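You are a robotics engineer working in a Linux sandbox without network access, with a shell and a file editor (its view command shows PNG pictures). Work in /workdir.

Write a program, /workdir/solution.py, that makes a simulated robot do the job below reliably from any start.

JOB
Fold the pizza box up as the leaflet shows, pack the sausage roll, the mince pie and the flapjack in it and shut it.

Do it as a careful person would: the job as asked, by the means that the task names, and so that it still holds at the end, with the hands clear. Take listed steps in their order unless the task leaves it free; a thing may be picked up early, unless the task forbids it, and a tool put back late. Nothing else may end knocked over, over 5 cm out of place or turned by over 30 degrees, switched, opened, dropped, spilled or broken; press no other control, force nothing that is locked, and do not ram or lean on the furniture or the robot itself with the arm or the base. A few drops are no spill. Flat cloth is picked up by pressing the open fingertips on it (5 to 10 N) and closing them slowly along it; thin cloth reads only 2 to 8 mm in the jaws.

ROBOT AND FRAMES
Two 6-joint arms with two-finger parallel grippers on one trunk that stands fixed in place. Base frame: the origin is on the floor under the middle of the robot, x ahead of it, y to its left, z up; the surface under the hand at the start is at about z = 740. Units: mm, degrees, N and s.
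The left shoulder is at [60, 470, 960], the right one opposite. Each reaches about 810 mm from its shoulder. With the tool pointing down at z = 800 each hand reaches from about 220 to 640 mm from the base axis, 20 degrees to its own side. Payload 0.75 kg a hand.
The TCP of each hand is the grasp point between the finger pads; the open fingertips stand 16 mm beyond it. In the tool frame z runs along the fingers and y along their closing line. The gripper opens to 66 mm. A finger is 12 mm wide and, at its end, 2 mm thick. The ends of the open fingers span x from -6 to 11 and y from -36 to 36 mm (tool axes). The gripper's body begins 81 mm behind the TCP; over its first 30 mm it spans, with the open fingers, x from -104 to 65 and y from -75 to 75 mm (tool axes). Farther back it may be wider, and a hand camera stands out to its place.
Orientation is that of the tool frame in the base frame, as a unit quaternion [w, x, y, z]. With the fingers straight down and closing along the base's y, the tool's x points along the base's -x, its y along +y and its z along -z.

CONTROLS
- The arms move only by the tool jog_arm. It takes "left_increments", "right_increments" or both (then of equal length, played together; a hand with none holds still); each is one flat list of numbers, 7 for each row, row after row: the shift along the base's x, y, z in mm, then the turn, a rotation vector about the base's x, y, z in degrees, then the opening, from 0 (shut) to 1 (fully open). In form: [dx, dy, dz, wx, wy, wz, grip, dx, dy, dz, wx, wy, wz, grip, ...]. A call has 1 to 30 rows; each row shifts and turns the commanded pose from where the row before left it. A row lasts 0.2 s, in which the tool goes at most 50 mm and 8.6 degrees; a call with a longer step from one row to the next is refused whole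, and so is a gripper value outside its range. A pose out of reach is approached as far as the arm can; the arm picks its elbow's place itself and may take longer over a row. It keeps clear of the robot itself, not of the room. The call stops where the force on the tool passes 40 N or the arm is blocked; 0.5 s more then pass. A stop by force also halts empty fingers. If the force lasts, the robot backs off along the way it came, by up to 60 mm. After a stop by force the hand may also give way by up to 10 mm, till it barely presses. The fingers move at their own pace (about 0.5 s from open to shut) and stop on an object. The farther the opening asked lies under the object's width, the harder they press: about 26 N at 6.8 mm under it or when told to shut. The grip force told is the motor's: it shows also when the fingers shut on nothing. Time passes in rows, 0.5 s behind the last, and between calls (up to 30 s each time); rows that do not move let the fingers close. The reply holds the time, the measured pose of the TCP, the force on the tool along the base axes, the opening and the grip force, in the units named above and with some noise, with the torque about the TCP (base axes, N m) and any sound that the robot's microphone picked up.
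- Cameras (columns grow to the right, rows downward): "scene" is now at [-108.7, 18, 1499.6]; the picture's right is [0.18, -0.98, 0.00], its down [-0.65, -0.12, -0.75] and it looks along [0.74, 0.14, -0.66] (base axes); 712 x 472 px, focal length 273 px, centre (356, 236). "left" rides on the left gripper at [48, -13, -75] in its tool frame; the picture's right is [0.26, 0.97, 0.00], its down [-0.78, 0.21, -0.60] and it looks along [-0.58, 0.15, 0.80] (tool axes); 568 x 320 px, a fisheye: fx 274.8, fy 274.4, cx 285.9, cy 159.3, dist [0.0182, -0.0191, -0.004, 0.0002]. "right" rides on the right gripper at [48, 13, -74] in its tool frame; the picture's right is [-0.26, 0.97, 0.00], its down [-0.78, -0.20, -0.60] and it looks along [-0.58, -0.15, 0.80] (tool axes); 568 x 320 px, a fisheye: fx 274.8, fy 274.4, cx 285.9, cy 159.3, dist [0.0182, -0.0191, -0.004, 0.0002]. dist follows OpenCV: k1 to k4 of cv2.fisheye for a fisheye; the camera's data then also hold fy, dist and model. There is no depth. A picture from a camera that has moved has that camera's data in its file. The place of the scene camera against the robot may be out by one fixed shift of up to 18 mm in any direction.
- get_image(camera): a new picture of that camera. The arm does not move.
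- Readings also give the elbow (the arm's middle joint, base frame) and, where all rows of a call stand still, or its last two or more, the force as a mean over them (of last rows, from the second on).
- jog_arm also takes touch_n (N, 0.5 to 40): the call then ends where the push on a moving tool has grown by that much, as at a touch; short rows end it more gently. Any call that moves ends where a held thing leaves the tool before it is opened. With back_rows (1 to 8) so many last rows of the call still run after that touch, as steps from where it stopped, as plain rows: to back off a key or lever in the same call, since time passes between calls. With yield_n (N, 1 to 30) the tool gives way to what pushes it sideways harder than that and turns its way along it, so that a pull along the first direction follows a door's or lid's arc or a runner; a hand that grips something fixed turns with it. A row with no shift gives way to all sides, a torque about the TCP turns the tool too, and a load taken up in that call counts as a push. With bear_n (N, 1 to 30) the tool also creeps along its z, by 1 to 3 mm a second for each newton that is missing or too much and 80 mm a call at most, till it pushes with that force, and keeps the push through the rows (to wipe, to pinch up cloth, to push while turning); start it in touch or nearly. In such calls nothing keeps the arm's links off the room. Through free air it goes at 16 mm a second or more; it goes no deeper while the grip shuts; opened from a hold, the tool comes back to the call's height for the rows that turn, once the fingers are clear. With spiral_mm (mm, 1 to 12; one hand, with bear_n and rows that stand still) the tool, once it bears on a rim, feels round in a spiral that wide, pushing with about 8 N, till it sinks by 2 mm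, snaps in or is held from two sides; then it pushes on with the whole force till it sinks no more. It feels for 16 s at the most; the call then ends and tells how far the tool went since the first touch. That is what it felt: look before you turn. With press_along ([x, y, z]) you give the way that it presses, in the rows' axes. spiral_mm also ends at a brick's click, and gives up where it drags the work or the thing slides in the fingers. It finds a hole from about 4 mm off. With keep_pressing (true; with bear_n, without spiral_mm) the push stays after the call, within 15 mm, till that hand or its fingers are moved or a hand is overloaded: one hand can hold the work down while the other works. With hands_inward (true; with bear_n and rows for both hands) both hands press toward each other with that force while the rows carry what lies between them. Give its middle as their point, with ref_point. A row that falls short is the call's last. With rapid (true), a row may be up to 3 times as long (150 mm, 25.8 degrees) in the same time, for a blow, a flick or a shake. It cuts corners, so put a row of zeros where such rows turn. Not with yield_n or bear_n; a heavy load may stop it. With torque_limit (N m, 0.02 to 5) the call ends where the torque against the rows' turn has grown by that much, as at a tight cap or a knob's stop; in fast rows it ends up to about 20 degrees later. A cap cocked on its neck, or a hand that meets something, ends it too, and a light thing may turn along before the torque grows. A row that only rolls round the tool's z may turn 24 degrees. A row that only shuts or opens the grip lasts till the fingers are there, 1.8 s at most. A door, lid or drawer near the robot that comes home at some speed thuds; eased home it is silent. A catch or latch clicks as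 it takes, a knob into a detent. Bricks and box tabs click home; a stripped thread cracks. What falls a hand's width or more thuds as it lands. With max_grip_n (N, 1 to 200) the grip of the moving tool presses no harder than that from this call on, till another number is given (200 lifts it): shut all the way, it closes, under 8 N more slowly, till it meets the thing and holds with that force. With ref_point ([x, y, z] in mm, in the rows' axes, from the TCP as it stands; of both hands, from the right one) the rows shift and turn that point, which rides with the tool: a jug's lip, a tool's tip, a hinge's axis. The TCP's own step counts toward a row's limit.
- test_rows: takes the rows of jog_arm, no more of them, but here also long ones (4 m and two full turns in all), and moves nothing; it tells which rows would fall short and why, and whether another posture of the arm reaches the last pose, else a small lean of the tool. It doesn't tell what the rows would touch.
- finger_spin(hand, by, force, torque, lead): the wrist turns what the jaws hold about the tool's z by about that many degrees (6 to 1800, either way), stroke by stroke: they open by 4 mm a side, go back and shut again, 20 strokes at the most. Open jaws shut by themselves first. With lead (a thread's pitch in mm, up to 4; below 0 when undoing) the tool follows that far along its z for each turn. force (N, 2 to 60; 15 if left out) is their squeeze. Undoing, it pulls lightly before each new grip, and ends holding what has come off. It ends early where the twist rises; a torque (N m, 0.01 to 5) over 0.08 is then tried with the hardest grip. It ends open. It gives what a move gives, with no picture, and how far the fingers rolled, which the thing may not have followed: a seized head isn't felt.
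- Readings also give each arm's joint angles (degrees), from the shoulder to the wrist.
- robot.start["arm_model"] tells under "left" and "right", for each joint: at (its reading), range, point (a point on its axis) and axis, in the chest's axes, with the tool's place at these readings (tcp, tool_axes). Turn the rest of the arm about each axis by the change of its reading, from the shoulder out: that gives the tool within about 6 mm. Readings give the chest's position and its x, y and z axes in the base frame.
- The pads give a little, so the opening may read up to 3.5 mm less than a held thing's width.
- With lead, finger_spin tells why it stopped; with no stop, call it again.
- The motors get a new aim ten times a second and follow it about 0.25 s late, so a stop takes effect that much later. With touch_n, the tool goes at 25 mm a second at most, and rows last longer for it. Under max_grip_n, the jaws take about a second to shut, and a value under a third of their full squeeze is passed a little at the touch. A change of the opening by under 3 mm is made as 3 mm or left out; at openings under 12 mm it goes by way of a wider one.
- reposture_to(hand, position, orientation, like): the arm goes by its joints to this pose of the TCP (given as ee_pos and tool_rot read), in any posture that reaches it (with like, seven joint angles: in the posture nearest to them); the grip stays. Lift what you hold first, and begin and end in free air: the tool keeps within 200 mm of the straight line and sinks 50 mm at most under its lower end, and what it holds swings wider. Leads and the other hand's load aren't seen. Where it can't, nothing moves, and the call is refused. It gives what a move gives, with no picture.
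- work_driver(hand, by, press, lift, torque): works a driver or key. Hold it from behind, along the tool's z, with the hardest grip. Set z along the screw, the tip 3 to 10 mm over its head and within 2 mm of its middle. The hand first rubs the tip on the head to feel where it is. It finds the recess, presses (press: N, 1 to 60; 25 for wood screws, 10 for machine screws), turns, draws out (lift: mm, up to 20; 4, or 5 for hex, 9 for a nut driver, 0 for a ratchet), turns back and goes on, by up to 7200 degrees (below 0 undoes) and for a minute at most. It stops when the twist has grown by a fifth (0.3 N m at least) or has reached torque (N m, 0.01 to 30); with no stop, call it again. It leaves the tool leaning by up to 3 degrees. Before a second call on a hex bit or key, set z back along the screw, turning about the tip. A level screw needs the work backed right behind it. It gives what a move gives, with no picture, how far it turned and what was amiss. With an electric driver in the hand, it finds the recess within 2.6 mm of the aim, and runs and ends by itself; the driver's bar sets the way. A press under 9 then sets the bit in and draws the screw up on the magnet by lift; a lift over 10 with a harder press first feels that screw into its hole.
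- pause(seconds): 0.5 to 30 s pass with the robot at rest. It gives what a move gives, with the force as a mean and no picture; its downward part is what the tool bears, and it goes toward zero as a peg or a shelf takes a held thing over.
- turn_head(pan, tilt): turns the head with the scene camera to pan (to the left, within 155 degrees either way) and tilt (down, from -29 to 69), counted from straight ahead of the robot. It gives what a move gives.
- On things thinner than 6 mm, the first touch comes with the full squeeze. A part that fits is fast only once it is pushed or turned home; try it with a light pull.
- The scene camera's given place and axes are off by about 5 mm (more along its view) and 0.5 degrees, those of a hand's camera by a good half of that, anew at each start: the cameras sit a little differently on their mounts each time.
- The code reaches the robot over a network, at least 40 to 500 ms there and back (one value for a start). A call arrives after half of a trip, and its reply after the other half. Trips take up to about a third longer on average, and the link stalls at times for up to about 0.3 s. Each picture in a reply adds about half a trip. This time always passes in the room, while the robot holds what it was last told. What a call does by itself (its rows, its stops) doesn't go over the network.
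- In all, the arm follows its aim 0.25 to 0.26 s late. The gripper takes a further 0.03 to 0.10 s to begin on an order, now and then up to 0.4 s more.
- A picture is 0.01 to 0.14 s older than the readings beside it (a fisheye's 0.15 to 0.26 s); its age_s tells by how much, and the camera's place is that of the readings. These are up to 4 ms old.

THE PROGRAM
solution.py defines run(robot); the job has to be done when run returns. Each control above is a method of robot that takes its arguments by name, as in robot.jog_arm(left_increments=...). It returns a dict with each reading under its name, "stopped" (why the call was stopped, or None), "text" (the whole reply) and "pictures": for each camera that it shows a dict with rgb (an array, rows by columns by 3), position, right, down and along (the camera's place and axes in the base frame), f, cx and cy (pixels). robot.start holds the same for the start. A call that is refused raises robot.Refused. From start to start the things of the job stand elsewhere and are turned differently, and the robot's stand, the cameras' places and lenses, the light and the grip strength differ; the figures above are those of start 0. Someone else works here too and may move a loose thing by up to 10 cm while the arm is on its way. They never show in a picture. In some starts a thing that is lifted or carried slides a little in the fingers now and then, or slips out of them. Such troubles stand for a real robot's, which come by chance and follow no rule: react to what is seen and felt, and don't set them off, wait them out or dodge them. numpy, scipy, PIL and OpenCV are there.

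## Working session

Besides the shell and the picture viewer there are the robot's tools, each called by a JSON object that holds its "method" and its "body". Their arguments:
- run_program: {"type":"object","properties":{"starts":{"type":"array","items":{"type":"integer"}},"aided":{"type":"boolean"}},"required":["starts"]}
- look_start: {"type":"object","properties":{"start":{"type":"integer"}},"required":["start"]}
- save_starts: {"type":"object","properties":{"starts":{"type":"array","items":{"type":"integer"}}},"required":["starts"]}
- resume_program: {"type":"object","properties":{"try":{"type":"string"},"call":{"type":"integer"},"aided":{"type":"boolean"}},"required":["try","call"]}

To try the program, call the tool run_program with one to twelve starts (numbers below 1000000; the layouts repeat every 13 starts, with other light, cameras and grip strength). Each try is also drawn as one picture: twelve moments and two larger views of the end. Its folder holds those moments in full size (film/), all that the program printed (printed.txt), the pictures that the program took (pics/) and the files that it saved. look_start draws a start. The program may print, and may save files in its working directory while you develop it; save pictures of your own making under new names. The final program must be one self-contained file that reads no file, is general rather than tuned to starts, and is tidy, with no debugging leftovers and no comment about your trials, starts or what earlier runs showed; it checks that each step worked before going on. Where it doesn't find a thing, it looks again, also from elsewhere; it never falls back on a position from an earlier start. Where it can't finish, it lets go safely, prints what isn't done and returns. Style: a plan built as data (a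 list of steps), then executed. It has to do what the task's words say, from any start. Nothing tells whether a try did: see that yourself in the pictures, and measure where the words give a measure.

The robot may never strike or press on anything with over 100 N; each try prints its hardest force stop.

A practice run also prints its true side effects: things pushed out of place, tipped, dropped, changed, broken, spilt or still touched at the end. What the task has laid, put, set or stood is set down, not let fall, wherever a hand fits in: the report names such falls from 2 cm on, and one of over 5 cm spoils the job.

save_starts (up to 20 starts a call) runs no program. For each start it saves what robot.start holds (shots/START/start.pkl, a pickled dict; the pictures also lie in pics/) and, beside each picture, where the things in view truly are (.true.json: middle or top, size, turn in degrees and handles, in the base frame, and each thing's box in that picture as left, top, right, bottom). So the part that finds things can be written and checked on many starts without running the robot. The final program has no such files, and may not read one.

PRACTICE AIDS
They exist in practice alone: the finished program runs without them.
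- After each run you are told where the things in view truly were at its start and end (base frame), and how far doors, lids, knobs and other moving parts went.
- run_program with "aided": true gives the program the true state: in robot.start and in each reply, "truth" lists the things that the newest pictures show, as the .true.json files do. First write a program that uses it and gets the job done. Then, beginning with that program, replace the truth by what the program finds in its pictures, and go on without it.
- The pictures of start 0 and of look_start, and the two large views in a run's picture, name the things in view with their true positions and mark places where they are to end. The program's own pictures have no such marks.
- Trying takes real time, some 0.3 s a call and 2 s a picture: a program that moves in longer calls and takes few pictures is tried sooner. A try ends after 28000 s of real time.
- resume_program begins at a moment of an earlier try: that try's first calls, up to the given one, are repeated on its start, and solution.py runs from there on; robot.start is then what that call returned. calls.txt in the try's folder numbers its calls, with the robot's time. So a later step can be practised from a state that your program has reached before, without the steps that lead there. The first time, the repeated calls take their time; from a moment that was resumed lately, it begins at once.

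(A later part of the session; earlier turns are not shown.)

```bash
cd /workdir; cat src/a_geometry.py src/b_blank.py
```

```text
"""Fold a pizza box as its leaflet shows, pack three bakes in it and shut it.

The job is a list of steps (PLAN, at the end); each is carried out, looked at and repeated if it did not take.
Card is found by fitting the edges of a hinged model of the blank to the pictures. The same fit tells
how far the arms and cameras are off their readings. Units: mm, degrees, N, s.
"""
import re
from copy import deepcopy
from dataclasses import dataclass, field
from itertools import product

import cv2
import numpy as np
from scipy.spatial.transform import Rotation

X, Y, Z = np.eye(3)
ZERO = np.zeros(3)
HANDS = ("left", "right")
TABLE = 740.0


# ---------------------------------------------------------------- geometry

def vec(*values):
    return np.array(values, float)


def unit(v):
    return v / (np.linalg.norm(v, axis=-1, keepdims=True) + 1e-12)


def cs(angle):
    return np.cos(np.radians(angle)), np.sin(np.radians(angle))


def wrap(angle, period=360):
    return (angle + period / 2) % period - period / 2


def rot(axis, angle):
    c, s = cs(angle)
    x, y, z = axis
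    return c * np.eye(3) + s * np.array([[0, -z, y], [z, 0, -x], [-y, x, 0]]) + (1 - c) * np.outer(axis, axis)


def from_rotvec(turn):
    return rot(unit(turn), np.linalg.norm(turn))


def rotvec(R):
    return np.degrees(Rotation.from_matrix(R).as_rotvec())


def frame(z, y, toward):
    """Tool axes with the fingers along z, closing along y, and x on the side `toward`."""
    y = y * np.sign(np.cross(y, z) @ toward)
    return np.c_[np.cross(y, z), y, z]


def tool(heading, lean=0, roll=0):
    """Fingers down, camera facing `heading`; `lean` tips the fingers that way and `roll` to the left of it."""
    return rot(Z, heading) @ rot(X, roll) @ rot(Y, -lean) @ np.diag([-1.0, 1, -1])


# ---------------------------------------------------------------- arm kinematics

SHOULDER = {"left": vec(60, 470, 960), "right": vec(60, -470, 960)}
MIRROR = {"left": -1, "right": 1}
LINKS = np.array([(0, 0, 0), (59.55, 0, 300), (0, 0, 200), (0, 0, 100), (0, 0, 104.7), (0, 0, 95.05)])
MASSES = vec(0, 0.8, 0.4, 0.3, 0.2, 0.6)
LOWEST, HIGHEST = vec(-175, -104, 2, -175, -105, -175), vec(175, 66, 178, 175, 124, 175)
FINGERTIP = 16


def chain(hand, q):
    """TCP, tool axes, and a point and the direction of every joint's axis."""
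    twist = MIRROR[hand] * Z
    p, R, points, axes = SHOULDER[hand], np.eye(3), [], []
    for angle, axis, link in zip(q, (twist, Y, Y, twist, Y, twist), LINKS):
        points.append(p)
        axes.append(R @ axis)
        R = R @ rot(axis, angle)
        p = p + R @ link
    return p, R, np.array(points), np.array(axes)


def forward(hand, q):
    return chain(hand, q)[:2]


def inverse(hand, p, R, near=None):
    """Joint angles for a TCP pose (the wrist posture nearest to `near`), or None out of reach."""
    w = p - LINKS[4:, 2].sum() * R[:, 2] - SHOULDER[hand]
    upper, fore, bend = np.hypot(59.55, 300), 300, np.arctan2(59.55, 300)
    if w @ w > (upper + fore) ** 2:
        return None
    base = np.arctan2(w[1], w[0])
    elbow = np.arccos((w @ w - upper ** 2 - fore ** 2) / (2 * upper * fore))
    lift = np.arctan2(np.hypot(*w[:2]), w[2]) - np.arctan2(fore * np.sin(elbow), upper + fore * np.cos(elbow)) - bend
    M = (rot(Z, np.degrees(base)) @ rot(Y, np.degrees(lift + elbow + bend))).T @ R
    a, b, c = np.arctan2(M[1, 2], M[0, 2]), np.arccos(np.clip(M[2, 2], -1, 1)), np.arctan2(M[2, 1], -M[2, 0])
    s = MIRROR[hand]
    postures = [wrap(np.degrees([s * base, lift, elbow + bend, s * (a + flip), b * np.cos(flip), s * (c + flip)]))
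                for flip in (0, np.pi)]
    return postures[0] if near is None else min(postures, key=lambda q: np.abs(q - near).sum())


def gravity(hand, q):
    """Torque of the arm's weight on each joint, N m."""
    _, _, points, axes = chain(hand, q)
    middles = np.vstack([(points[:-1] + points[1:]) / 2, points[5]])
    moments = [np.cross(MASSES[j:] @ (middles[j:] - points[j]), -9.81e-3 * Z) for j in range(6)]
    return (axes * moments).sum(1)


def read_pose(reply, hand):
    w, x, y, z = reply[hand + "_tool_rot"]
    return vec(*reply[hand + "_ee_pos"]), Rotation.from_quat([x, y, z, w]).as_matrix()


def read_joints(reply, hand):
    joints = np.delete(vec(*reply[hand + "_joint angles"]), 2)
    exact = inverse(hand, *read_pose(reply, hand), joints)
    return joints if exact is None or np.abs(exact - joints).max() > 1 else exact


# ---------------------------------------------------------------- the blank
# Box frame: origin on the table under the middle of the base, y toward the front wall, x toward the far side.

CARD = 3.0


class Panel:
    """A flat piece of the blank. The first edge of `outline` is its crease; `cut` lists the edges that are cut."""

    def __init__(self, parent, outline, cut, mirrored=False):
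        self.parent, self.cut = parent, cut
        self.outline = np.array(outline, float) * (-1 if mirrored else 1, 1)
        self.along = np.roll(self.outline, -1, 0) - self.outline
        normals = unit(np.c_[self.along[:, 1], -self.along[:, 0]])
        self.normals = normals * np.sign(normals[0] @ (self.outline[0] - self.outline.mean(0)))
        self.pivot = vec(*self.outline[0], CARD / 2)
        self.axis = np.cross(Z, vec(*self.normals[0], 0))

    def covers(self, points, margin=0.0):
        return (((points[:, None, :2] - self.outline) * self.normals).sum(2) < margin).all(1)


def trapezium(y0, half0, y1, half1):
    return [(-half0, y0), (half0, y0), (half1, y1), (-half1, y1)]


def make_panels():
    panels = {
        "base": Panel(None, trapezium(-86.6, 81.4, 86.6, 81.4), ()),
        "front": Panel("base", trapezium(86.6, 81.6, 131.7, 81.6), (1, 3)),
        "top": Panel("front", trapezium(131.7, 79, 138.3, 79), ()),
        "inner": Panel("top", trapezium(138.3, 78.7, 181.6, 75.6), (1, 3)),
        "back": Panel("base", trapezium(-86.6, 81.6, -131.7, 81.6), (1, 3)),
        "lid": Panel("back", trapezium(-131.7, 77, -294, 77), ()),
        "flap": Panel("lid", trapezium(-294, 72.8, -332.3, 60.5), (1, 2, 3)),
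    }
    for side, mirrored in (("near", True), ("far", False)):
        def add(name, parent, outline, cut):
            panels[f"{side} {name}"] = Panel(parent, outline, cut, mirrored)
        add("side", "base", [(81.4, -83.2), (81.4, 83.2), (126.4, 83.2), (126.4, -83.2)], (2,))
        add("front ear", f"{side} side",
            [(84.4, 83.2), (124.3, 83.2), (124.3, 122.2), (114, 142.1), (84.4, 142.1)], (1, 2, 3, 4))
        add("back ear", f"{side} side",
            [(84.4, -83.2), (124.7, -83.2), (124.7, -115.4), (114.6, -135.9), (84.4, -135.9)], (1, 2, 3, 4))
        add("wing", "lid", [(77, -289.3), (77, -138), (83, -139.5), (92.1, -145.5), (104, -158.9), (114.2, -178.4),
                            (114.2, -274.2)], (2, 3, 4, 5, 6))
    return panels


PANELS = make_panels()
CREASES = [name for name in PANELS if name != "base"]
INNER_END = [((-24, 181.6), (24, 181.6))] + [((s * a, y), (s * b, y)) for s in (-1, 1)
                                             for a, b, y in ((29, 60, 184.6), (65, 75.6, 181.6))]


def lineage(name):
    """The creases that carry a panel."""
    return [] if name == "base" else [name] + lineage(PANELS[name].parent)


def fold_up(angles):
    """Rotation and shift that take each panel from the flat blank to its place in the box frame."""
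    places = {"base": (np.eye(3), ZERO)}
    for name in CREASES:
        panel = PANELS[name]
        R, t = places[panel.parent]
        turn = rot(panel.axis, angles[name])
        places[name] = R @ turn, t + R @ (panel.pivot - turn @ panel.pivot)
    return places


def edge_samples(spacing=5.0):
    """Points along the cuts and creases of the flat blank, on either face: panel, place, outward normal, face, crease."""
    edges = [("inner", vec(*a), vec(*b) - a, vec(0, 1), False) for a, b in INNER_END]
    for name in CREASES:
        panel = PANELS[name]
        edges += [(name, panel.outline[i], panel.along[i], panel.normals[i], i == 0) for i in (0, *panel.cut)]
    rows = []
    for name, start, along, normal, crease in edges:
        count = max(2, int(np.linalg.norm(along) / spacing))
        rows += [(CREASES.index(name), vec(*start + along * k, CARD * (face > 0)), vec(*normal, 0), face, crease)
                 for k in np.arange(1, count) / count for face in (1, -1)]
    return [np.array(column) for column in zip(*rows)]


SAMPLES = edge_samples()
NAMES = np.array(CREASES)
CARRIES = np.array([[crease in lineage(name) for crease in CREASES] for name in CREASES])


def visible_edges(angles, eye):
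    """The edge points of the folded blank that are seen from `eye`: panel, place and direction (box frame)."""
    places = fold_up(angles)
    panel, flat, outward, face, crease = SAMPLES
    R, t = (np.array([places[name][k] for name in CREASES])[panel] for k in (0, 1))
    bend = np.array([angles[name] for name in CREASES])[panel]
    mitre = crease * face * CARD / 2 * np.tan(np.radians(np.clip(bend, 0, 110) / 2))
    points = np.einsum("nij,nj->ni", R, flat - mitre[:, None] * outward) + t
    outward, normal = np.einsum("nij,nj->ni", R, outward), R[:, :, 2] * face[:, None]
    parent = np.array([places[PANELS[name].parent][0][:, 2] for name in CREASES])[panel] * face[:, None]
    ray = unit(eye - points)
    faces_eye = [(ray * n).sum(1) > 0.1 for n in (normal, np.where(crease[:, None], parent, outward))]
    seen = (faces_eye[0] | faces_eye[1]) & (~crease | (bend > 25))
    for name, (turn, shift) in places.items():
        start, way = (points - shift) @ turn, ray @ turn
        depth = (CARD / 2 - start[:, 2]) / (way[:, 2] + 1e-9)
        seen &= (depth < 0.5) | ~PANELS[name].covers(start + depth[:, None] * way, 1.0) | (NAMES[panel] == name)
    return panel[seen], points[seen], np.cross(outward, normal)[seen]
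```

```bash
cd /workdir; cat src/c_picture.py src/d_belief.py
```

```text
# ---------------------------------------------------------------- pictures

CONTRAST = np.float32([[0.3, 0.5, 0.2], [0, 1.2, -1.2], [1.2, -1.2, 0]])
EDGE_WEIGHT = 0.12
FINGER_HULL = np.array([*product((-8, 13), (-2, 5), [18]), *product((-22, 30), (-1, 36), [-58])], float)


class Picture:
    """A camera picture with its lens. `position` and `axes` (right, down, along) are set by the belief.

    `clear` marks where edges count: away from the own fingers and, with `card_only`, from all that is dark or grey.
    """

    def __init__(self, camera, data, reply, card_only=True):
        self.camera, self.data = camera, data
        self.joints = read_joints(reply, camera) if camera in HANDS else np.zeros(0)
        p, R = read_pose(reply, camera) if camera in HANDS else (ZERO, np.eye(3))
        self.position, self.axes = vec(*data["position"]), np.c_[data["right"], data["down"], data["along"]]
        self.mount = R.T @ (self.position - p), R.T @ self.axes
        self.rgb = cv2.GaussianBlur(np.asarray(data["rgb"], np.float32), (0, 0), 0.8)
        self.colour = np.log(self.rgb + 12) @ CONTRAST.T
        red, _, blue = self.rgb.transpose(2, 0, 1)
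        warm = ((red - blue > 0.2 * red + 6) & (red > 50)) | (red > 200)
        other = cv2.morphologyEx(np.uint8(~warm & card_only), cv2.MORPH_OPEN, np.ones((5, 5), np.uint8))
        for side in (1, -1) if camera in HANDS else ():
            corners = p + (FINGER_HULL + reply[camera + "_width"] / 2 * Y) * (1, side, 1) @ R.T
            points = np.vstack([*(corners + k * (corner - corners) for corner in corners for k in (0, 0.25, 0.5))])
            cv2.fillConvexPoly(other, cv2.convexHull(np.int32(self.project(points))), 1)
        self.clear = 1 - cv2.dilate(other, np.ones((7, 7), np.uint8)).astype(np.float32)

    def project(self, points):
        x, y, z = np.moveaxis((points - self.position) @ self.axes, -1, 0)
        d = self.data
        if "dist" in d:
            radius = np.hypot(x, y) + 1e-9
            angle = np.arctan2(radius, z)
            scale = angle * np.polyval([*d["dist"][::-1], 1], np.minimum(angle, 1.3) ** 2) / radius
        else:
            scale = 1 / np.maximum(z, 1)
        return np.stack([d["cx"] + d["f"] * x * scale, d["cy"] + d.get("fy", d["f"]) * y * scale], -1)

    @staticmethod
    def sample(image, pixels):
        pixels = pixels.astype(np.float32)
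        return cv2.remap(image, pixels[..., 0], pixels[..., 1], cv2.INTER_LINEAR)

    def project_edges(self, points, along):
        """Pixels and normals of edge points, and how far a shift of each point moves it along its normal."""
        pixels = self.project(points)
        normals = unit(self.project(points + 0.1 * along) - pixels)[:, ::-1] * (1, -1)
        slope = [((self.project(points + 0.01 * e) - pixels) * normals).sum(1) * 100 for e in (X, Y, Z)]
        return pixels, normals, np.stack(slope, 1)

    def edges(self, pixels, normals, reach, keep=6):
        """Offsets and strengths (0 to 1) of the steps in colour along each normal."""
        steps = np.arange(-reach - 2, reach + 2.1, 0.5)
        line = pixels[:, None] + steps[:, None] * normals[:, None]
        across = 1.5 * normals[:, None, ::-1] * (1, -1)
        colour = sum(self.sample(self.colour, line + k * across) for k in (-1, 0, 1)) / 3
        contrast = np.linalg.norm(colour[:, :-4] - colour[:, 4:], axis=2)
        left, middle, right = contrast[:, :-2], contrast[:, 1:-1], contrast[:, 2:]
        peak = (middle > left) & (middle >= right) & (self.sample(self.clear, line)[:, 3:-3] > 0.99)
        strength = np.clip((peak * middle - 0.03) / 0.1, 0, 1)
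        offsets = steps[3:-3] + 0.25 * np.clip((left - right) / (left - 2 * middle + right - 1e-9), -1, 1)
        best = np.argsort(-strength * np.exp(-(offsets / reach) ** 2), 1)[:, :keep]
        return np.take_along_axis(offsets, best, 1), np.take_along_axis(strength, best, 1)

    def search(self, outline, spots, turns, blur):
        """How well edges run along `outline(turn)` at each spot: the best score there, and its turn."""
        gx, gy = (cv2.Sobel(self.colour, cv2.CV_32F, dx, 1 - dx) / 4 for dx in (1, 0))
        power = (gx ** 2 + gy ** 2).sum(2)
        field = np.dstack([(gx ** 2 - gy ** 2).sum(2), 2 * (gx * gy).sum(2)])
        field = cv2.GaussianBlur(field * (self.clear / (power + 0.08 ** 2))[..., None], (0, 0), blur)
        scores = []
        for turn in turns:
            points, along = outline(turn)
            nx, ny = self.project_edges(spots.mean(0) + points, along)[1].T
            seen = self.sample(field, self.project(spots[:, None] + points))
            scores.append((seen * np.c_[nx ** 2 - ny ** 2, 2 * nx * ny]).sum(2).mean(1))
        return np.max(scores, 0), np.array(turns)[np.argmax(scores, 0)]


def best_places(spots, scores, turns, count, apart):
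    """The highest peaks of a search, as (x, y, turn)."""
    places = []
    for _ in range(count):
        best = scores.argmax()
        places.append(vec(*spots[best, :2], turns[best]))
        scores = np.where(np.linalg.norm(spots - spots[best], axis=1) < apart, -np.inf, scores)
    return places


def match_edges(A, offsets, strength, start, spread, tries):
    """Find z (unit normal prior) that moves the samples by A z onto edges, searching `spread` around `start`.

    Returns z, the information gained on it and how well each sample then lies on an edge.
    """
    basis = np.linalg.svd(A, full_matrices=False)[2][:16].T
    B, first = A @ basis, basis.T @ start
    z = first + spread * np.random.default_rng(0).normal(size=(tries, len(first))) * (np.arange(tries) > 0)[:, None]
    doubt = spread * np.linalg.norm(A, axis=1)
    for share in np.geomspace(0.4, 0.01, 12):
        width = np.hypot(share * doubt, 0.9)
        miss = offsets - ((z - first) @ B.T)[..., None]
        pull = strength * np.exp(-0.5 * np.minimum((miss / width[:, None]) ** 2, 50))
        total = pull.sum(2)
        hits = total / (total + 0.15)
        trust = EDGE_WEIGHT * hits / (0.3 + 0.15 * width) ** 2
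        step = (pull * miss).sum(2) / (total + 1e-9)
        H = (B.T * trust[:, None]) @ B + np.eye(len(first))
        z = z + np.linalg.solve(H, ((trust * step) @ B - z)[..., None])[..., 0]
    best = np.argmax(4 * EDGE_WEIGHT * hits.sum(1) - (z ** 2).sum(1) / 2)
    return start + basis @ (z[best] - first), (A.T * trust[best]) @ A, hits[best]


@dataclass
class Fit:
    """`share` of the `count` edge points lie on edges of the pictures; `worst` is that share in the poorest picture."""
    state: np.ndarray
    covariance: np.ndarray
    share: float = 0.0
    worst: float = 0.0
    count: int = 0
    score: float = -np.inf


def fit_edges(pictures, predict, mean, covariance):
    """Slide a model onto the edges of the pictures, from coarse to fine.

    `predict(picture, state)` gives the pixels and normals of the model's edges, and how the state moves them.
    """
    L, z = np.linalg.cholesky(covariance), np.zeros(len(mean))
    for spread, tries in ((1, 24), (0.25, 8), (0.05, 1), (0, 1)):
        parts = []
        for picture in pictures:
            pixels, normals, J = predict(picture, mean + L @ z)
            use = picture.sample(picture.clear, pixels[:, None])[:, 0] > 0.99
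            if use.any():
                A = J[use] @ L
                reach = min(60, 3 + 2.5 * spread * np.linalg.norm(A, axis=1).max())
                parts.append((A, *picture.edges(pixels[use], normals[use], reach)))
        if not parts:
            return Fit(mean, covariance)
        z, information, hits = match_edges(*map(np.concatenate, zip(*parts)), z, spread, tries)
    covariance = L @ np.linalg.inv(information + np.eye(len(z))) @ L.T
    worst = min((own.sum() + 15) / (len(own) + 15) for own in np.split(hits, np.cumsum([len(A) for A, *_ in parts])))
    return Fit(mean + L @ z, covariance, hits.mean(), worst, len(hits), (hits - 0.3).sum() / 2 - z @ z / 2)
# ---------------------------------------------------------------- what is known

ARM_ERRORS = [3, 3, 3.5, 0.2, 0.2, 0.2, 0.9, 0.8, 0.8, 2.3, 2.3, 2.3]
DOUBTS = {"box": [100, 100, 90], **{name: [0.5] for name in CREASES},
          "scene": [10, 10, 12, 0.5, 0.5, 0.5], "left": ARM_ERRORS, "right": ARM_ERRORS}
OWNER = np.array([name for name, doubts in DOUBTS.items() for _ in doubts])
SLOT = {name: np.flatnonzero(OWNER == name) for name in DOUBTS}
BENDS = np.flatnonzero(np.isin(OWNER, CREASES))


class Belief:
    """Mean and covariance of the box's place (x, y, turn), its creases, each camera's mount and each joint's zero."""

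    def __init__(self):
        self.state = np.zeros(len(OWNER))
        self.covariance = np.diag(np.concatenate(list(DOUBTS.values())) ** 2)

    def __getitem__(self, name):
        values = self.state[SLOT[name]]
        return values[0] if name in CREASES else values

    def doubt(self, name):
        return np.sqrt(self.covariance.diagonal()[SLOT[name]].max())

    def expect(self, name, value, doubt):
        slot = SLOT[name]
        self.state[slot] = value
        self.covariance[slot] = self.covariance[:, slot] = 0
        self.covariance[slot, slot] = np.square(doubt)

    def loosen(self, name, doubt):
        self.covariance[SLOT[name], SLOT[name]] += np.square(doubt)

    def box_frame(self, state=None):
        x, y, turn = (self.state if state is None else state)[SLOT["box"]]
        return vec(x, y, TABLE), rot(Z, turn)

    def aim(self, picture, state=None):
        """Put a picture's camera where it truly was; returns its mount's axes and its joints' points and axes."""
        error = (self.state if state is None else state)[SLOT[picture.camera]]
        p, R, points, axes = ZERO, np.eye(3), np.zeros((0, 3)), np.zeros((0, 3))
        if picture.camera in HANDS:
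            p, R, points, axes = chain(picture.camera, picture.joints + error[6:])
        picture.position = p + R @ (picture.mount[0] + error[:3])
        picture.axes = R @ from_rotvec(error[3:6]) @ picture.mount[1]
        return R, points, axes

    def predict(self, picture, state):
        """Where the model's edges lie in a picture: pixels, normals, and how the state moves them along these."""
        mount, joint_points, joint_axes = self.aim(picture, state)
        origin, R = self.box_frame(state)
        angles = dict(zip(CREASES, state[BENDS]))
        panels, points, along = visible_edges(angles, R.T @ (picture.position - origin))
        points, along = origin + points @ R.T, along @ R.T
        pixels, normals, slope = picture.project_edges(points, along)

        def turning(pivots, axes):
            return np.radians(np.cross(points, slope) @ axes.T - slope @ np.cross(axes, pivots).T)

        places = fold_up(angles)
        pivots = np.array([places[name][0] @ PANELS[name].pivot + places[name][1] for name in CREASES])
        axes = np.array([places[name][0] @ PANELS[name].axis for name in CREASES])
        J = np.zeros((len(points), len(state)))
        J[:, SLOT["box"]] = np.c_[slope[:, :2], turning(origin, Z[None])]
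        J[:, BENDS] = turning(origin + pivots @ R.T, axes @ R.T) * CARRIES[panels]
        J[:, SLOT[picture.camera]] = -np.c_[slope @ mount, turning(picture.position, mount.T),
                                            turning(joint_points, joint_axes)]
        return pixels, normals, J

    def update(self, pictures, guesses):
        """Take the best fit to the pictures, if it is a good one.

        `guesses` gives, by name, values to start from (the likeliest first) and their doubt.
        They are run through all together, then one name at a time.
        """
        def fit(chosen):
            trial = deepcopy(self)
            for name, index in chosen.items():
                trial.expect(name, guesses[name][0][index], guesses[name][1])
            return fit_edges(pictures, self.predict, trial.state, trial.covariance)

        counts = {name: len(values) for name, (values, _) in guesses.items()}
        changes = [{name: int(k * count) for name, count in counts.items()} for k in np.arange(0, 1, 0.125)]
        changes += [{name: index} for name, count in counts.items() for index in range(count)]
        best, chosen, tried = None, {}, []
        for change in changes:
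            trial = {**chosen, **change}
            if trial not in tried:
                tried.append(trial)
                other = fit(trial)
                if best is None or other.score > best.score + 0.5:
                    best, chosen = other, trial
        good = best.count > 100 and best.share > 0.62 and best.worst > 0.45
        if good:
            self.state, self.covariance = best.state, best.covariance
        return good

    def search(self, picture):
        """The likeliest places on the table for the box as it is now folded."""
        spots = np.mgrid[260:600:7, -330:200:7, TABLE:TABLE + 1].reshape(3, -1).T

        def outline(turn):
            R = rot(Z, turn)
            _, points, along = visible_edges(dict(zip(CREASES, self.state[BENDS])),
                                             R.T @ (picture.position - spots.mean(0)))
            pick = np.linspace(0, len(points) - 1, 90).astype(int)
            return points[pick] @ R.T, along[pick] @ R.T

        return best_places(spots, *picture.search(outline, spots, range(-180, 180, 4), 2.0), 4, 15)
```

```bash
cd /workdir; cat src/e_rig.py
```

```text
# ---------------------------------------------------------------- moving and looking

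OPEN = 66
SAG = vec(0, 0.17, 0.16, 0, 0, 0)
FRICTION, LOAD_FRICTION = vec(0.17, 0, 0, 0.17, 0.2, 0.15), vec(0, 0.12, 0.12, 0, 0, 0)
GIVE = vec(0.7, 0.19, 0.2, 0.7, 0.6, 0.7)


class Trouble(Exception):
    """A move or a look went wrong."""


@dataclass
class To:
    """A waypoint: the middle between the fingertips, the tool's axes, the opening and the push on what is touched.

    What is left out stays as it was. The way there takes at least `rows` rows.
    """
    tip: np.ndarray = None
    R: np.ndarray = None
    width: float = None
    push: np.ndarray = None
    rows: int = 1


def wait(rows=2):
    return To(rows=rows)


class Arm:
    """Turns true fingertip poses into commands, allowing for the joints' zero errors, sag, friction and give."""

    def __init__(self, hand, belief, reply):
        self.hand, self.belief = hand, belief
        self.width = reply[hand + "_width"]
        self.restart(reply)

    def restart(self, reply):
        self.commanded, self.joints, self.way = read_pose(reply, self.hand), read_joints(reply, self.hand), np.zeros(6)
        self.tip, self.R = self.measured(reply)
        self.push = ZERO

    def measured(self, reply):
        p, R = forward(self.hand, read_joints(reply, self.hand) + self.belief[self.hand][6:])
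        return p + FINGERTIP * R[:, 2], R

    def solve(self, tip, R):
        """The joint readings at which the fingertips truly are at this pose, or None."""
        q = inverse(self.hand, tip - FINGERTIP * R[:, 2], R)
        q = None if q is None else q - self.belief[self.hand][6:]
        return q if q is not None and (LOWEST < q).all() and (q < HIGHEST).all() else None

    def command(self, tip, R, push):
        """The joint angles to ask for. Near the end of its reach the tool leans away from the shoulder."""
        axis = unit(np.cross(R[:, 2], tip - SHOULDER[self.hand]))
        solutions = (self.solve(tip, rot(axis, lean) @ R) for lean in range(25))
        q = next((q for q in solutions if q is not None), None)
        if q is None:
            raise Trouble(f"out of the {self.hand} arm's reach")
        turning = np.abs(q - self.joints) > 0.08
        self.way = np.where(turning, np.sign(q - self.joints), self.way)
        self.joints = np.where(turning, q, self.joints)
        self.tip, self.R, self.push = tip, R, push
        _, _, points, axes = chain(self.hand, q)
        weight = gravity(self.hand, q)
        lag = SAG * weight - self.way * (FRICTION + LOAD_FRICTION * np.abs(weight))
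        return q - lag + GIVE * (np.cross(axes, tip - points) @ push) / 1000

    def rows(self, path, origin, axes, step):
        """Split waypoints, given in the frame (origin, axes), into rows of (tip, R, push, width) in the base frame."""
        rows = [(self.tip, self.R, self.push, self.width)]
        for to in path if isinstance(path, list) else [path]:
            tip, R, push, width = rows[-1]
            shift = ZERO if to.tip is None else origin + axes @ to.tip - tip
            turn = ZERO if to.R is None else rotvec(axes @ to.R @ R.T)
            more = ZERO if to.push is None else axes @ to.push - push
            wider = 0 if to.width is None else to.width - width
            length = np.linalg.norm(shift) + 3 * np.linalg.norm(more)
            count = int(np.ceil(max(to.rows, length / step, np.linalg.norm(turn) / 6)))
            rows += [(tip + k * shift, from_rotvec(k * turn) @ R, push + k * more, width + k * wider)
                     for k in np.arange(1, count + 1) / count]
        return rows[1:]

    def increment(self, tip, R, push, width):
        p, R = forward(self.hand, self.command(tip, R, push))
        shift, turn = p - self.commanded[0], rotvec(R @ self.commanded[1].T)
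        shift, turn = unit(shift) * min(np.linalg.norm(shift), 49), unit(turn) * min(np.linalg.norm(turn), 8.5)
        self.commanded, self.width = (self.commanded[0] + shift, from_rotvec(turn) @ self.commanded[1]), width
        return [float(value) for value in (*shift, *turn, np.clip(width / OPEN, 0, 1))]


class Rig:
    """The robot, moved in the box's frame, and the belief that its pictures keep up to date."""

    def __init__(self, robot):
        self.robot, self.reply, self.belief = robot, robot.start, Belief()
        self.arms = {hand: Arm(hand, self.belief, self.reply) for hand in HANDS}
        self.clicks, self.packed = 0, set()

    def call(self, control, **arguments):
        try:
            reply = getattr(self.robot, control)(**arguments)
        except self.robot.Refused as refusal:
            raise Trouble(str(refusal)) from refusal
        if "left_ee_pos" in reply:
            self.reply = reply
        self.clicks += str(reply.get("heard")).count("click")
        return reply

    def width(self, hand):
        return self.reply[hand + "_width"]

    def pose(self, hand):
        origin, axes = self.belief.box_frame()
        tip, R = self.arms[hand].measured(self.reply)
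        return axes.T @ (tip - origin), axes.T @ R

    def local(self, tip, R):
        """A pose of the base frame in the box's frame."""
        origin, axes = self.belief.box_frame()
        return axes.T @ (tip - origin), axes.T @ R

    def reaches(self, hand, to):
        origin, axes = self.belief.box_frame()
        return self.arms[hand].solve(origin + axes @ to.tip, axes @ to.R) is not None

    def move(self, step=30, grip=None, **paths):
        """Play the hands' waypoints together. `grip` limits the squeeze from this move on."""
        rows = {hand: self.arms[hand].rows(path, *self.belief.box_frame(), step) for hand, path in paths.items()}
        count, done = max(map(len, rows.values())), 0
        options = {} if grip is None else {"max_grip_n": grip}
        while done < count:
            batch = range(done, min(count, done + 30))
            increments = {f"{hand}_increments": [value for i in batch
                                                 for value in self.arms[hand].increment(*own[min(i, len(own) - 1)])]
                          for hand, own in rows.items()}
            reply = self.call("jog_arm", **increments, **options)
            stop, done = reply["stopped"] or "", batch.stop
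            if "left the tool" in stop:
                done = batch.start + int(re.search(r"row (\d+)", stop)[1]) - 1
                for hand in rows:
                    self.arms[hand].commanded = read_pose(reply, hand)
            elif stop or "out of reach" in reply["text"]:
                raise Trouble(stop or "a pose is out of reach")

    def travel(self, hand, to):
        """Go through free air by the joints."""
        arm, (origin, axes) = self.arms[hand], self.belief.box_frame()
        q = arm.command(origin + axes @ to.tip, axes @ to.R, ZERO)
        arm.commanded = p, R = forward(hand, q)
        x, y, z, w = Rotation.from_matrix(R).as_quat().tolist()
        reply = self.call("reposture_to", hand=hand, position=p.tolist(), orientation=[w, x, y, z],
                          like=np.insert(q, 2, 0).tolist())
        if reply["stopped"]:
            raise Trouble(reply["stopped"])
        if to.width not in (None, arm.width):
            self.move(**{hand: To(width=to.width, rows=2)})

    def land(self, hand, tip, R, width, force):
        """Come down on a spot from above and press on it."""
        self.travel(hand, To(tip + 80 * Z, R, width))
        self.move(**{hand: [To(tip + 30 * Z), To(tip + 8 * Z, rows=2), To(tip, rows=2), To(push=-force * Z, rows=2)]})

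    def lift(self, hand, height=100):
        """Stop pressing and draw the fingers up and back."""
        tip, R = self.local(self.arms[hand].tip, self.arms[hand].R)
        self.move(**{hand: [To(push=ZERO, rows=2), To(tip + height * Z - 30 * R[:, 2])]})

    def hold(self, seconds):
        """Let time pass: a crease that is held bent keeps more of its bend."""
        while seconds > 0:
            self.call("pause", seconds=min(seconds, 30))
            seconds -= 30

    def picture(self, camera, card_only=True):
        picture = Picture(camera, self.call("get_image", camera=camera)["pictures"][camera], self.reply, card_only)
        self.belief.aim(picture)
        return picture

    def pictures(self, views):
        """Take the hands to those of their views that they reach, and pictures from there."""
        hands = [hand for hand, to in views.items() if self.reaches(hand, to)]
        for hand in hands:
            self.travel(hand, views[hand])
        self.hold(0.6)
        return [self.picture(camera) for camera in hands]

    def look(self, views, bent=None):
        """Measure the box anew. `bent` gives the angle that each crease just worked on may have reached."""
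        belief = self.belief
        belief.loosen("box", vec(6, 6, 2))
        for name in CREASES:
            belief.loosen(name, 3 if abs(belief[name]) > 3 else 0.6)
        guesses = {name: (np.linspace(most, belief[name], 1 + int((abs(most - belief[name]) + 12) / 20)), 8)
                   for name, most in (bent or {}).items()}
        for _ in range(3):
            pictures = [*self.pictures(views), self.picture("scene")]
            if belief.update(pictures, guesses):
                return
            self.locate(pictures[-1], guesses)
        raise Trouble("the box is not seen")

    def locate(self, scene, guesses):
        """Find the box anywhere on the table."""
        self.belief.aim(scene)
        places = [self.belief["box"], *self.belief.search(scene)]
        return self.belief.update([scene], {"box": (places, vec(12, 12, 4)), **guesses})
```

```bash
cd /workdir; cat src/f_tray.py
```

```text
# ---------------------------------------------------------------- finding and placing the blank

SIDES = {"near": -1, "far": 1}
OVER_TRAY = {"left": To(vec(0, 190, 160), tool(-90, 10), OPEN), "right": To(vec(0, -160, 160), tool(90, 10), OPEN)}


def swing(out, angle):
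    """Direction and inner normal of a panel that lay flat toward `out` and is raised by `angle`."""
    c, s = cs(angle)
    return out * c + Z * s, Z * c - out * s


def finger(spot, R, toward, width=OPEN, push=ZERO, rows=1):
    """The waypoint that puts the finger on the side `toward` at `spot`."""
    return To(spot - np.sign(R[:, 1] @ toward) * width / 2 * R[:, 1], R, width, push, rows)


def corner(R):
    """How far the lower corner of a leaning fingertip lies under its middle."""
    return 6 * abs(R[2, 0]) * Z


def park(rig, hand):
    rig.travel(hand, To(*rig.local(vec(250, -440 * MIRROR[hand], 950), tool(0)), OPEN))


def find_blank(rig):
    for hand in HANDS:
        park(rig, hand)
    for pan, tilt in ((0, 54), (-20, 50), (20, 58)):
        rig.call("turn_head", pan=pan, tilt=tilt)
        rig.hold(0.6)
        if rig.locate(rig.picture("scene"), {}):
            return


def calibrate(rig):
    """Look at the flat blank from many postures, which tells each joint's zero and each camera's mount."""
    pictures = []
    for across, along, height, heading, lean, roll in ((-60, 170, 180, 0, 0, 0), (-110, 260, 120, 30, 15, 0),
                                                       (-40, 220, 130, 0, 10, 25), (-60, 160, 70, 10, 5, -10),
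                                                       (-50, 200, 110, 90, 15, -10), (50, 270, 110, 90, 25, 15)):
        pictures += rig.pictures({hand: To(vec(across, -30 - s * along, height), tool(s * heading, lean, s * roll), OPEN)
                                  for hand, s in MIRROR.items()})
    for hand in HANDS:
        rig.belief.expect(hand, 0, ARM_ERRORS)
        rig.belief.update([picture for picture in pictures if picture.camera == hand], {})


def offset(rig, spot):
    """How far the box is from a spot: shift in its own frame, and turn."""
    x, y, turn = spot - rig.belief["box"]
    return rig.belief.box_frame()[1].T @ vec(x, y, 0), wrap(turn)


def is_at(rig, spot):
    shift, turn = offset(rig, spot)
    return np.linalg.norm(shift) < 9 and abs(turn) < 3


def slid(rig, spot, tip, R, count=10):
    """Waypoints for a hand at (tip, R) that take the box along to a spot."""
    shift, turn = offset(rig, spot)
    return [To(k * shift + rot(Z, k * turn) @ tip, rot(Z, k * turn) @ R) for k in np.arange(1, count + 1) / count]


def drag_blank(rig, spot):
    """Slide the flat blank over the table, one hand on either end."""
    paths = {}
    for hand, tip, R in (("left", vec(0, 15, 5), tool(-70, 20)), ("right", vec(0, -255, 5), tool(60, 15))):
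        rig.land(hand, tip, R, 20, 12)
        path = slid(rig, spot, tip, R)
        paths[hand] = [To(push=7 * unit(path[-1].tip - tip) - 12 * Z, rows=2), *path, wait()]
    rig.move(step=50, **paths)
    rig.belief.expect("box", spot, vec(6, 6, 3))
    for hand in HANDS:
        rig.lift(hand)


# ---------------------------------------------------------------- leaflet 2 to 5: sides, front ears, front wall

def press_base(rig, hand, x, y):
    rig.land(hand, vec(x, y, 6), tool(-80, 40) if hand == "left" else tool(80, 35), 20, 20)


def prise_side(rig):
    """Squeeze the near side's edge toward a finger on the base until its crease buckles, and roll it up."""
    level = tool(90, 10)
    middle = vec(-98.4, -45, 2.5) + corner(level)

    def inner_share():
        force, torque = vec(*rig.reply["right_force"]), vec(*rig.reply["right_ft_torque"])
        axes = rig.belief.box_frame()[1]
        torque = torque - np.cross(FINGERTIP / 1000 * axes @ level[:, 2], force)
        return -torque @ axes[:, 1] / (OPEN / 2000 * max(force[2], 10))

    roll = -4.5
    rig.land("right", middle, rot(Y, roll) @ level, OPEN, 22)
    while inner_share() < 0.6 and roll < 1:
        roll += 0.7
        rig.move(right=To(R=rot(Y, roll) @ level))
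    R = rot(Y, roll) @ level
    rig.move(right=[To(middle + 3 * X, width=40, push=-24 * Z), wait(4)], grip=16)
    pivot, half = middle + OPEN / 2 * X, rig.width("right") / 2
    rig.move(right=[To(pivot - half * rot(Y, a) @ X, rot(Y, a) @ R) for a in range(5, 36, 5)])
    rig.move(right=[To(width=OPEN, push=-8 * Z, rows=2), To(push=ZERO, rows=2), To(middle + vec(-10, 0, 60), R)],
             grip=200)
    rig.belief.loosen("box", vec(10, 4, 0))


def tip_over(rig, hinge, out, pin, angle):
    """Pin a flat panel down beside its crease and tip the rest of the box up by the near side."""
    grip, R, axis = vec(-82, -45, 20), tool(90, 15 + 15 * out[1]), np.cross(out, Z)
    hinge = hinge + CARD / 2 * Z
    rig.travel("right", To(grip + 70 * Z, R, 44))
    rig.move(right=To(grip, rows=3))
    rig.land("left", pin, tool(-70, 30), 4, 22)
    rig.move(right=[To(width=0), wait(3)])

    def tipped(a, pull):
        turn = rot(axis, -a)
        return To(hinge + turn @ (grip - hinge), turn @ R, push=pull * turn @ Z)

    rig.move(right=[tipped(a, min(3, a / 5)) for a in range(5, angle + 1, 5)]
             + [tipped(a, 0) for a in range(angle - 5, -1, -5)] + [To(width=44), wait(), To(grip + 80 * Z)])
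    rig.lift("left")


def tip_far_side(rig):
    tip_over(rig, 81.4 * X, X, vec(81, 55, 5), 50)


def tip_front(rig):
    tip_over(rig, 86.6 * Y, Y, vec(0, 84, 5), 40)


def fold_side(rig, side):
    """Slip a finger under a side's raised edge, bend it far past upright and hold it there."""
    s, name = SIDES[side], side + " side"
    out, R = s * X, tool(90, 20 + 5 * s, 18 * s)
    hinge, start = vec(81.4 * s, -45, 0), max(rig.belief[name] - 10, 17)

    def flat(radius, height):
        return finger(hinge + radius * out + height * Z + corner(R), R, out, rows=2)

    def arc(angle, force=0.0, radius=None):
        along, inward = swing(out, angle)
        radius = radius or np.interp(angle, (17, 45), (38, 30))
        return finger(hinge + 1.5 * Z + radius * along - 2 * inward, R, out, push=force * inward)

    def play(angles, forces, left=(), right=()):
        rig.move(right=[*map(arc, angles, forces), *right],
                 left=[*(To(push=0.8 * f * cs(a)[1] * out - 20 * Z) for a, f in zip(angles, forces)), *left])

    press_base(rig, "left", -20 * s, 55)
    rig.travel("right", To(flat(54, 70).tip, R, OPEN))
    rig.move(right=[flat(54, 20), flat(54, 4), flat(54, 3), flat(45, 3), flat(38, 5)])
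    up, down = np.linspace(start, 150, 20), np.arange(140, 50, -10)
    play(up, np.interp(up, (10, 45), (0, 8)))
    rig.hold(60)
    play(down, np.interp(down, (87, 150), (0, 7)), right=[arc(55, radius=40), arc(75, radius=110)])
    rig.lift("left")
    for ear in ("front", "back"):
        rig.belief.expect(f"{side} {ear} ear", -8, 8)


def fold_ear(rig, side, end):
    """Sweep an ear inward, far past square, with one finger and hold it there."""
    s, e = SIDES[side], 1 if end == "front" else -1
    hand, other = HANDS[::e]
    R, inward, out = tool(-90 * e, 25 + 7 * s, -12 * s * e), -s * X, e * Y
    hinge, radius = vec(82.5 * s, 83.2 * e, 0), 40 + 2 * e

    def at(across, along, height=10, push=ZERO, rows=1):
        return finger(hinge + across * inward + along * out + height * Z, R, -inward, 40, push, rows)

    def arc(angle, force=0):
        c, sn = cs(angle)
        behind = 2 + 5 * abs(sn)
        return at(radius * sn - behind * c, radius * c + behind * sn, push=force * (c * inward - sn * out))

    if end == "front":
        press_base(rig, other, 0, -45)
    else:
        rig.land(other, vec(-35 * s, 25, 5), tool(-90, 12), 44, 22)
    rig.travel(hand, at(-28, radius + 10, 75))
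    rig.move(**{hand: [wait(), at(-28, radius, rows=3), *(arc(a, 2) for a in range(-10, 111, 10)), arc(130, 3)]},
             step=20)
    rig.hold(30)
    path = [*map(arc, range(110, 69, -10)), at(35, 45), at(35, 55, 62)]
    if end == "front":
        path += [at(-25, -25, 62), at(-25, -25, 30), at(-8, -25, 30), at(2, -25, 30, 1.5 * inward), wait(),
                 at(-15, -25, 30), at(-15, -25, 70)]
    rig.move(**{hand: path}, step=20)
    rig.lift(other, 80)


def raise_front(rig):
    """Slip a finger under the front wall's raised end and bend it upright."""
    R, hinge = tool(0, 10, -18), vec(0, 86.6, 1.5)

    def arc(angle, radius=80, force=0.0):
        along, inward = swing(Y, angle)
        return finger(hinge + radius * along - 2 * inward, R, Y, push=force * inward)

    press_base(rig, "right", 0, -30)
    rig.travel("left", To(arc(0, 110).tip + 70 * Z, R, OPEN))
    rig.move(left=[arc(4, 110), wait(), arc(6, 84), *(arc(a, force=min(3, a / 15)) for a in range(10, 96, 5))])
    rig.move(left=[*map(arc, (80, 65, 50, 40)), arc(40, 110), arc(60, 135)])
    rig.lift("right")


def lock_front(rig):
    """Roll the wall top and the inner wall over the ears and squeeze until the tabs click into their slots."""
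    front, rolled = rig.belief["front"], rig.belief["top"] + rig.belief["inner"]

    def behind(front, rolled, roll, width, force=0.0, back=0):
        crease = vec(0, 86.6, 1.5) + 45.1 * swing(Y, front)[0] + 6.6 * swing(Y, front + 0.6 * rolled)[0]
        along, inward = swing(Y, front + rolled)
        spot = crease + (28 * along - 2.5 * inward if front + rolled >= 96 else 43 * along + vec(0, 5, -15))
        return finger(spot - back * inward, tool(0, 10, roll), -Y, width, force * inward)

    press_base(rig, "right", 0, -30)
    first = behind(front, rolled, -25, 50, back=20)
    rig.travel("left", To(first.tip + 50 * Z, first.R, 50))
    rig.move(left=[first, *(behind(a, rolled, -25, 50, 2.5) for a in np.linspace(front, 89, 9))])
    for part in ((rolled, 45), (45, 75), (75, 95)):
      if part[1] > rolled:
        rig.move(left=[behind(np.interp(a, (0, 40, 90), (89, 86, 80)), a, -25, 50 - a / 22, min(7, 3 + a / 8))
                   for a in np.arange(max(rolled, part[0]), part[1], 9)])
    rig.move(left=[behind(80, 105, -20, 46, 7), behind(81, 117, -12, 44, 7)])
    rig.move(left=[behind(83, 128, -5, 40, 7)])
    rig.move(left=[To(behind(86, 135, 0, 36).tip, tool(0, 10), 36, -8 * Z), To(vec(0, 78, 21), width=28, push=-5 * Z, rows=3)])
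    rig.clicks = 0
    for _ in range(3):
        rig.move(left=[To(vec(0, 83, 17), width=0, push=ZERO, rows=4), wait(6)], grip=16)
        rig.move(left=[To(vec(0, 83, 12), push=-14 * Z, rows=4), wait()])
        rig.move(left=[To(vec(0, 83, 8), push=-24 * Z, rows=4), wait()])
        if rig.clicks >= 2:
            break
        rig.move(left=[To(width=16, push=ZERO, rows=2), To(vec(0, 80, 19), rows=3)])
    rig.move(left=[To(push=ZERO), To(width=44), wait(), To(vec(0, 85, 110))], grip=200)
    rig.lift("right")
```

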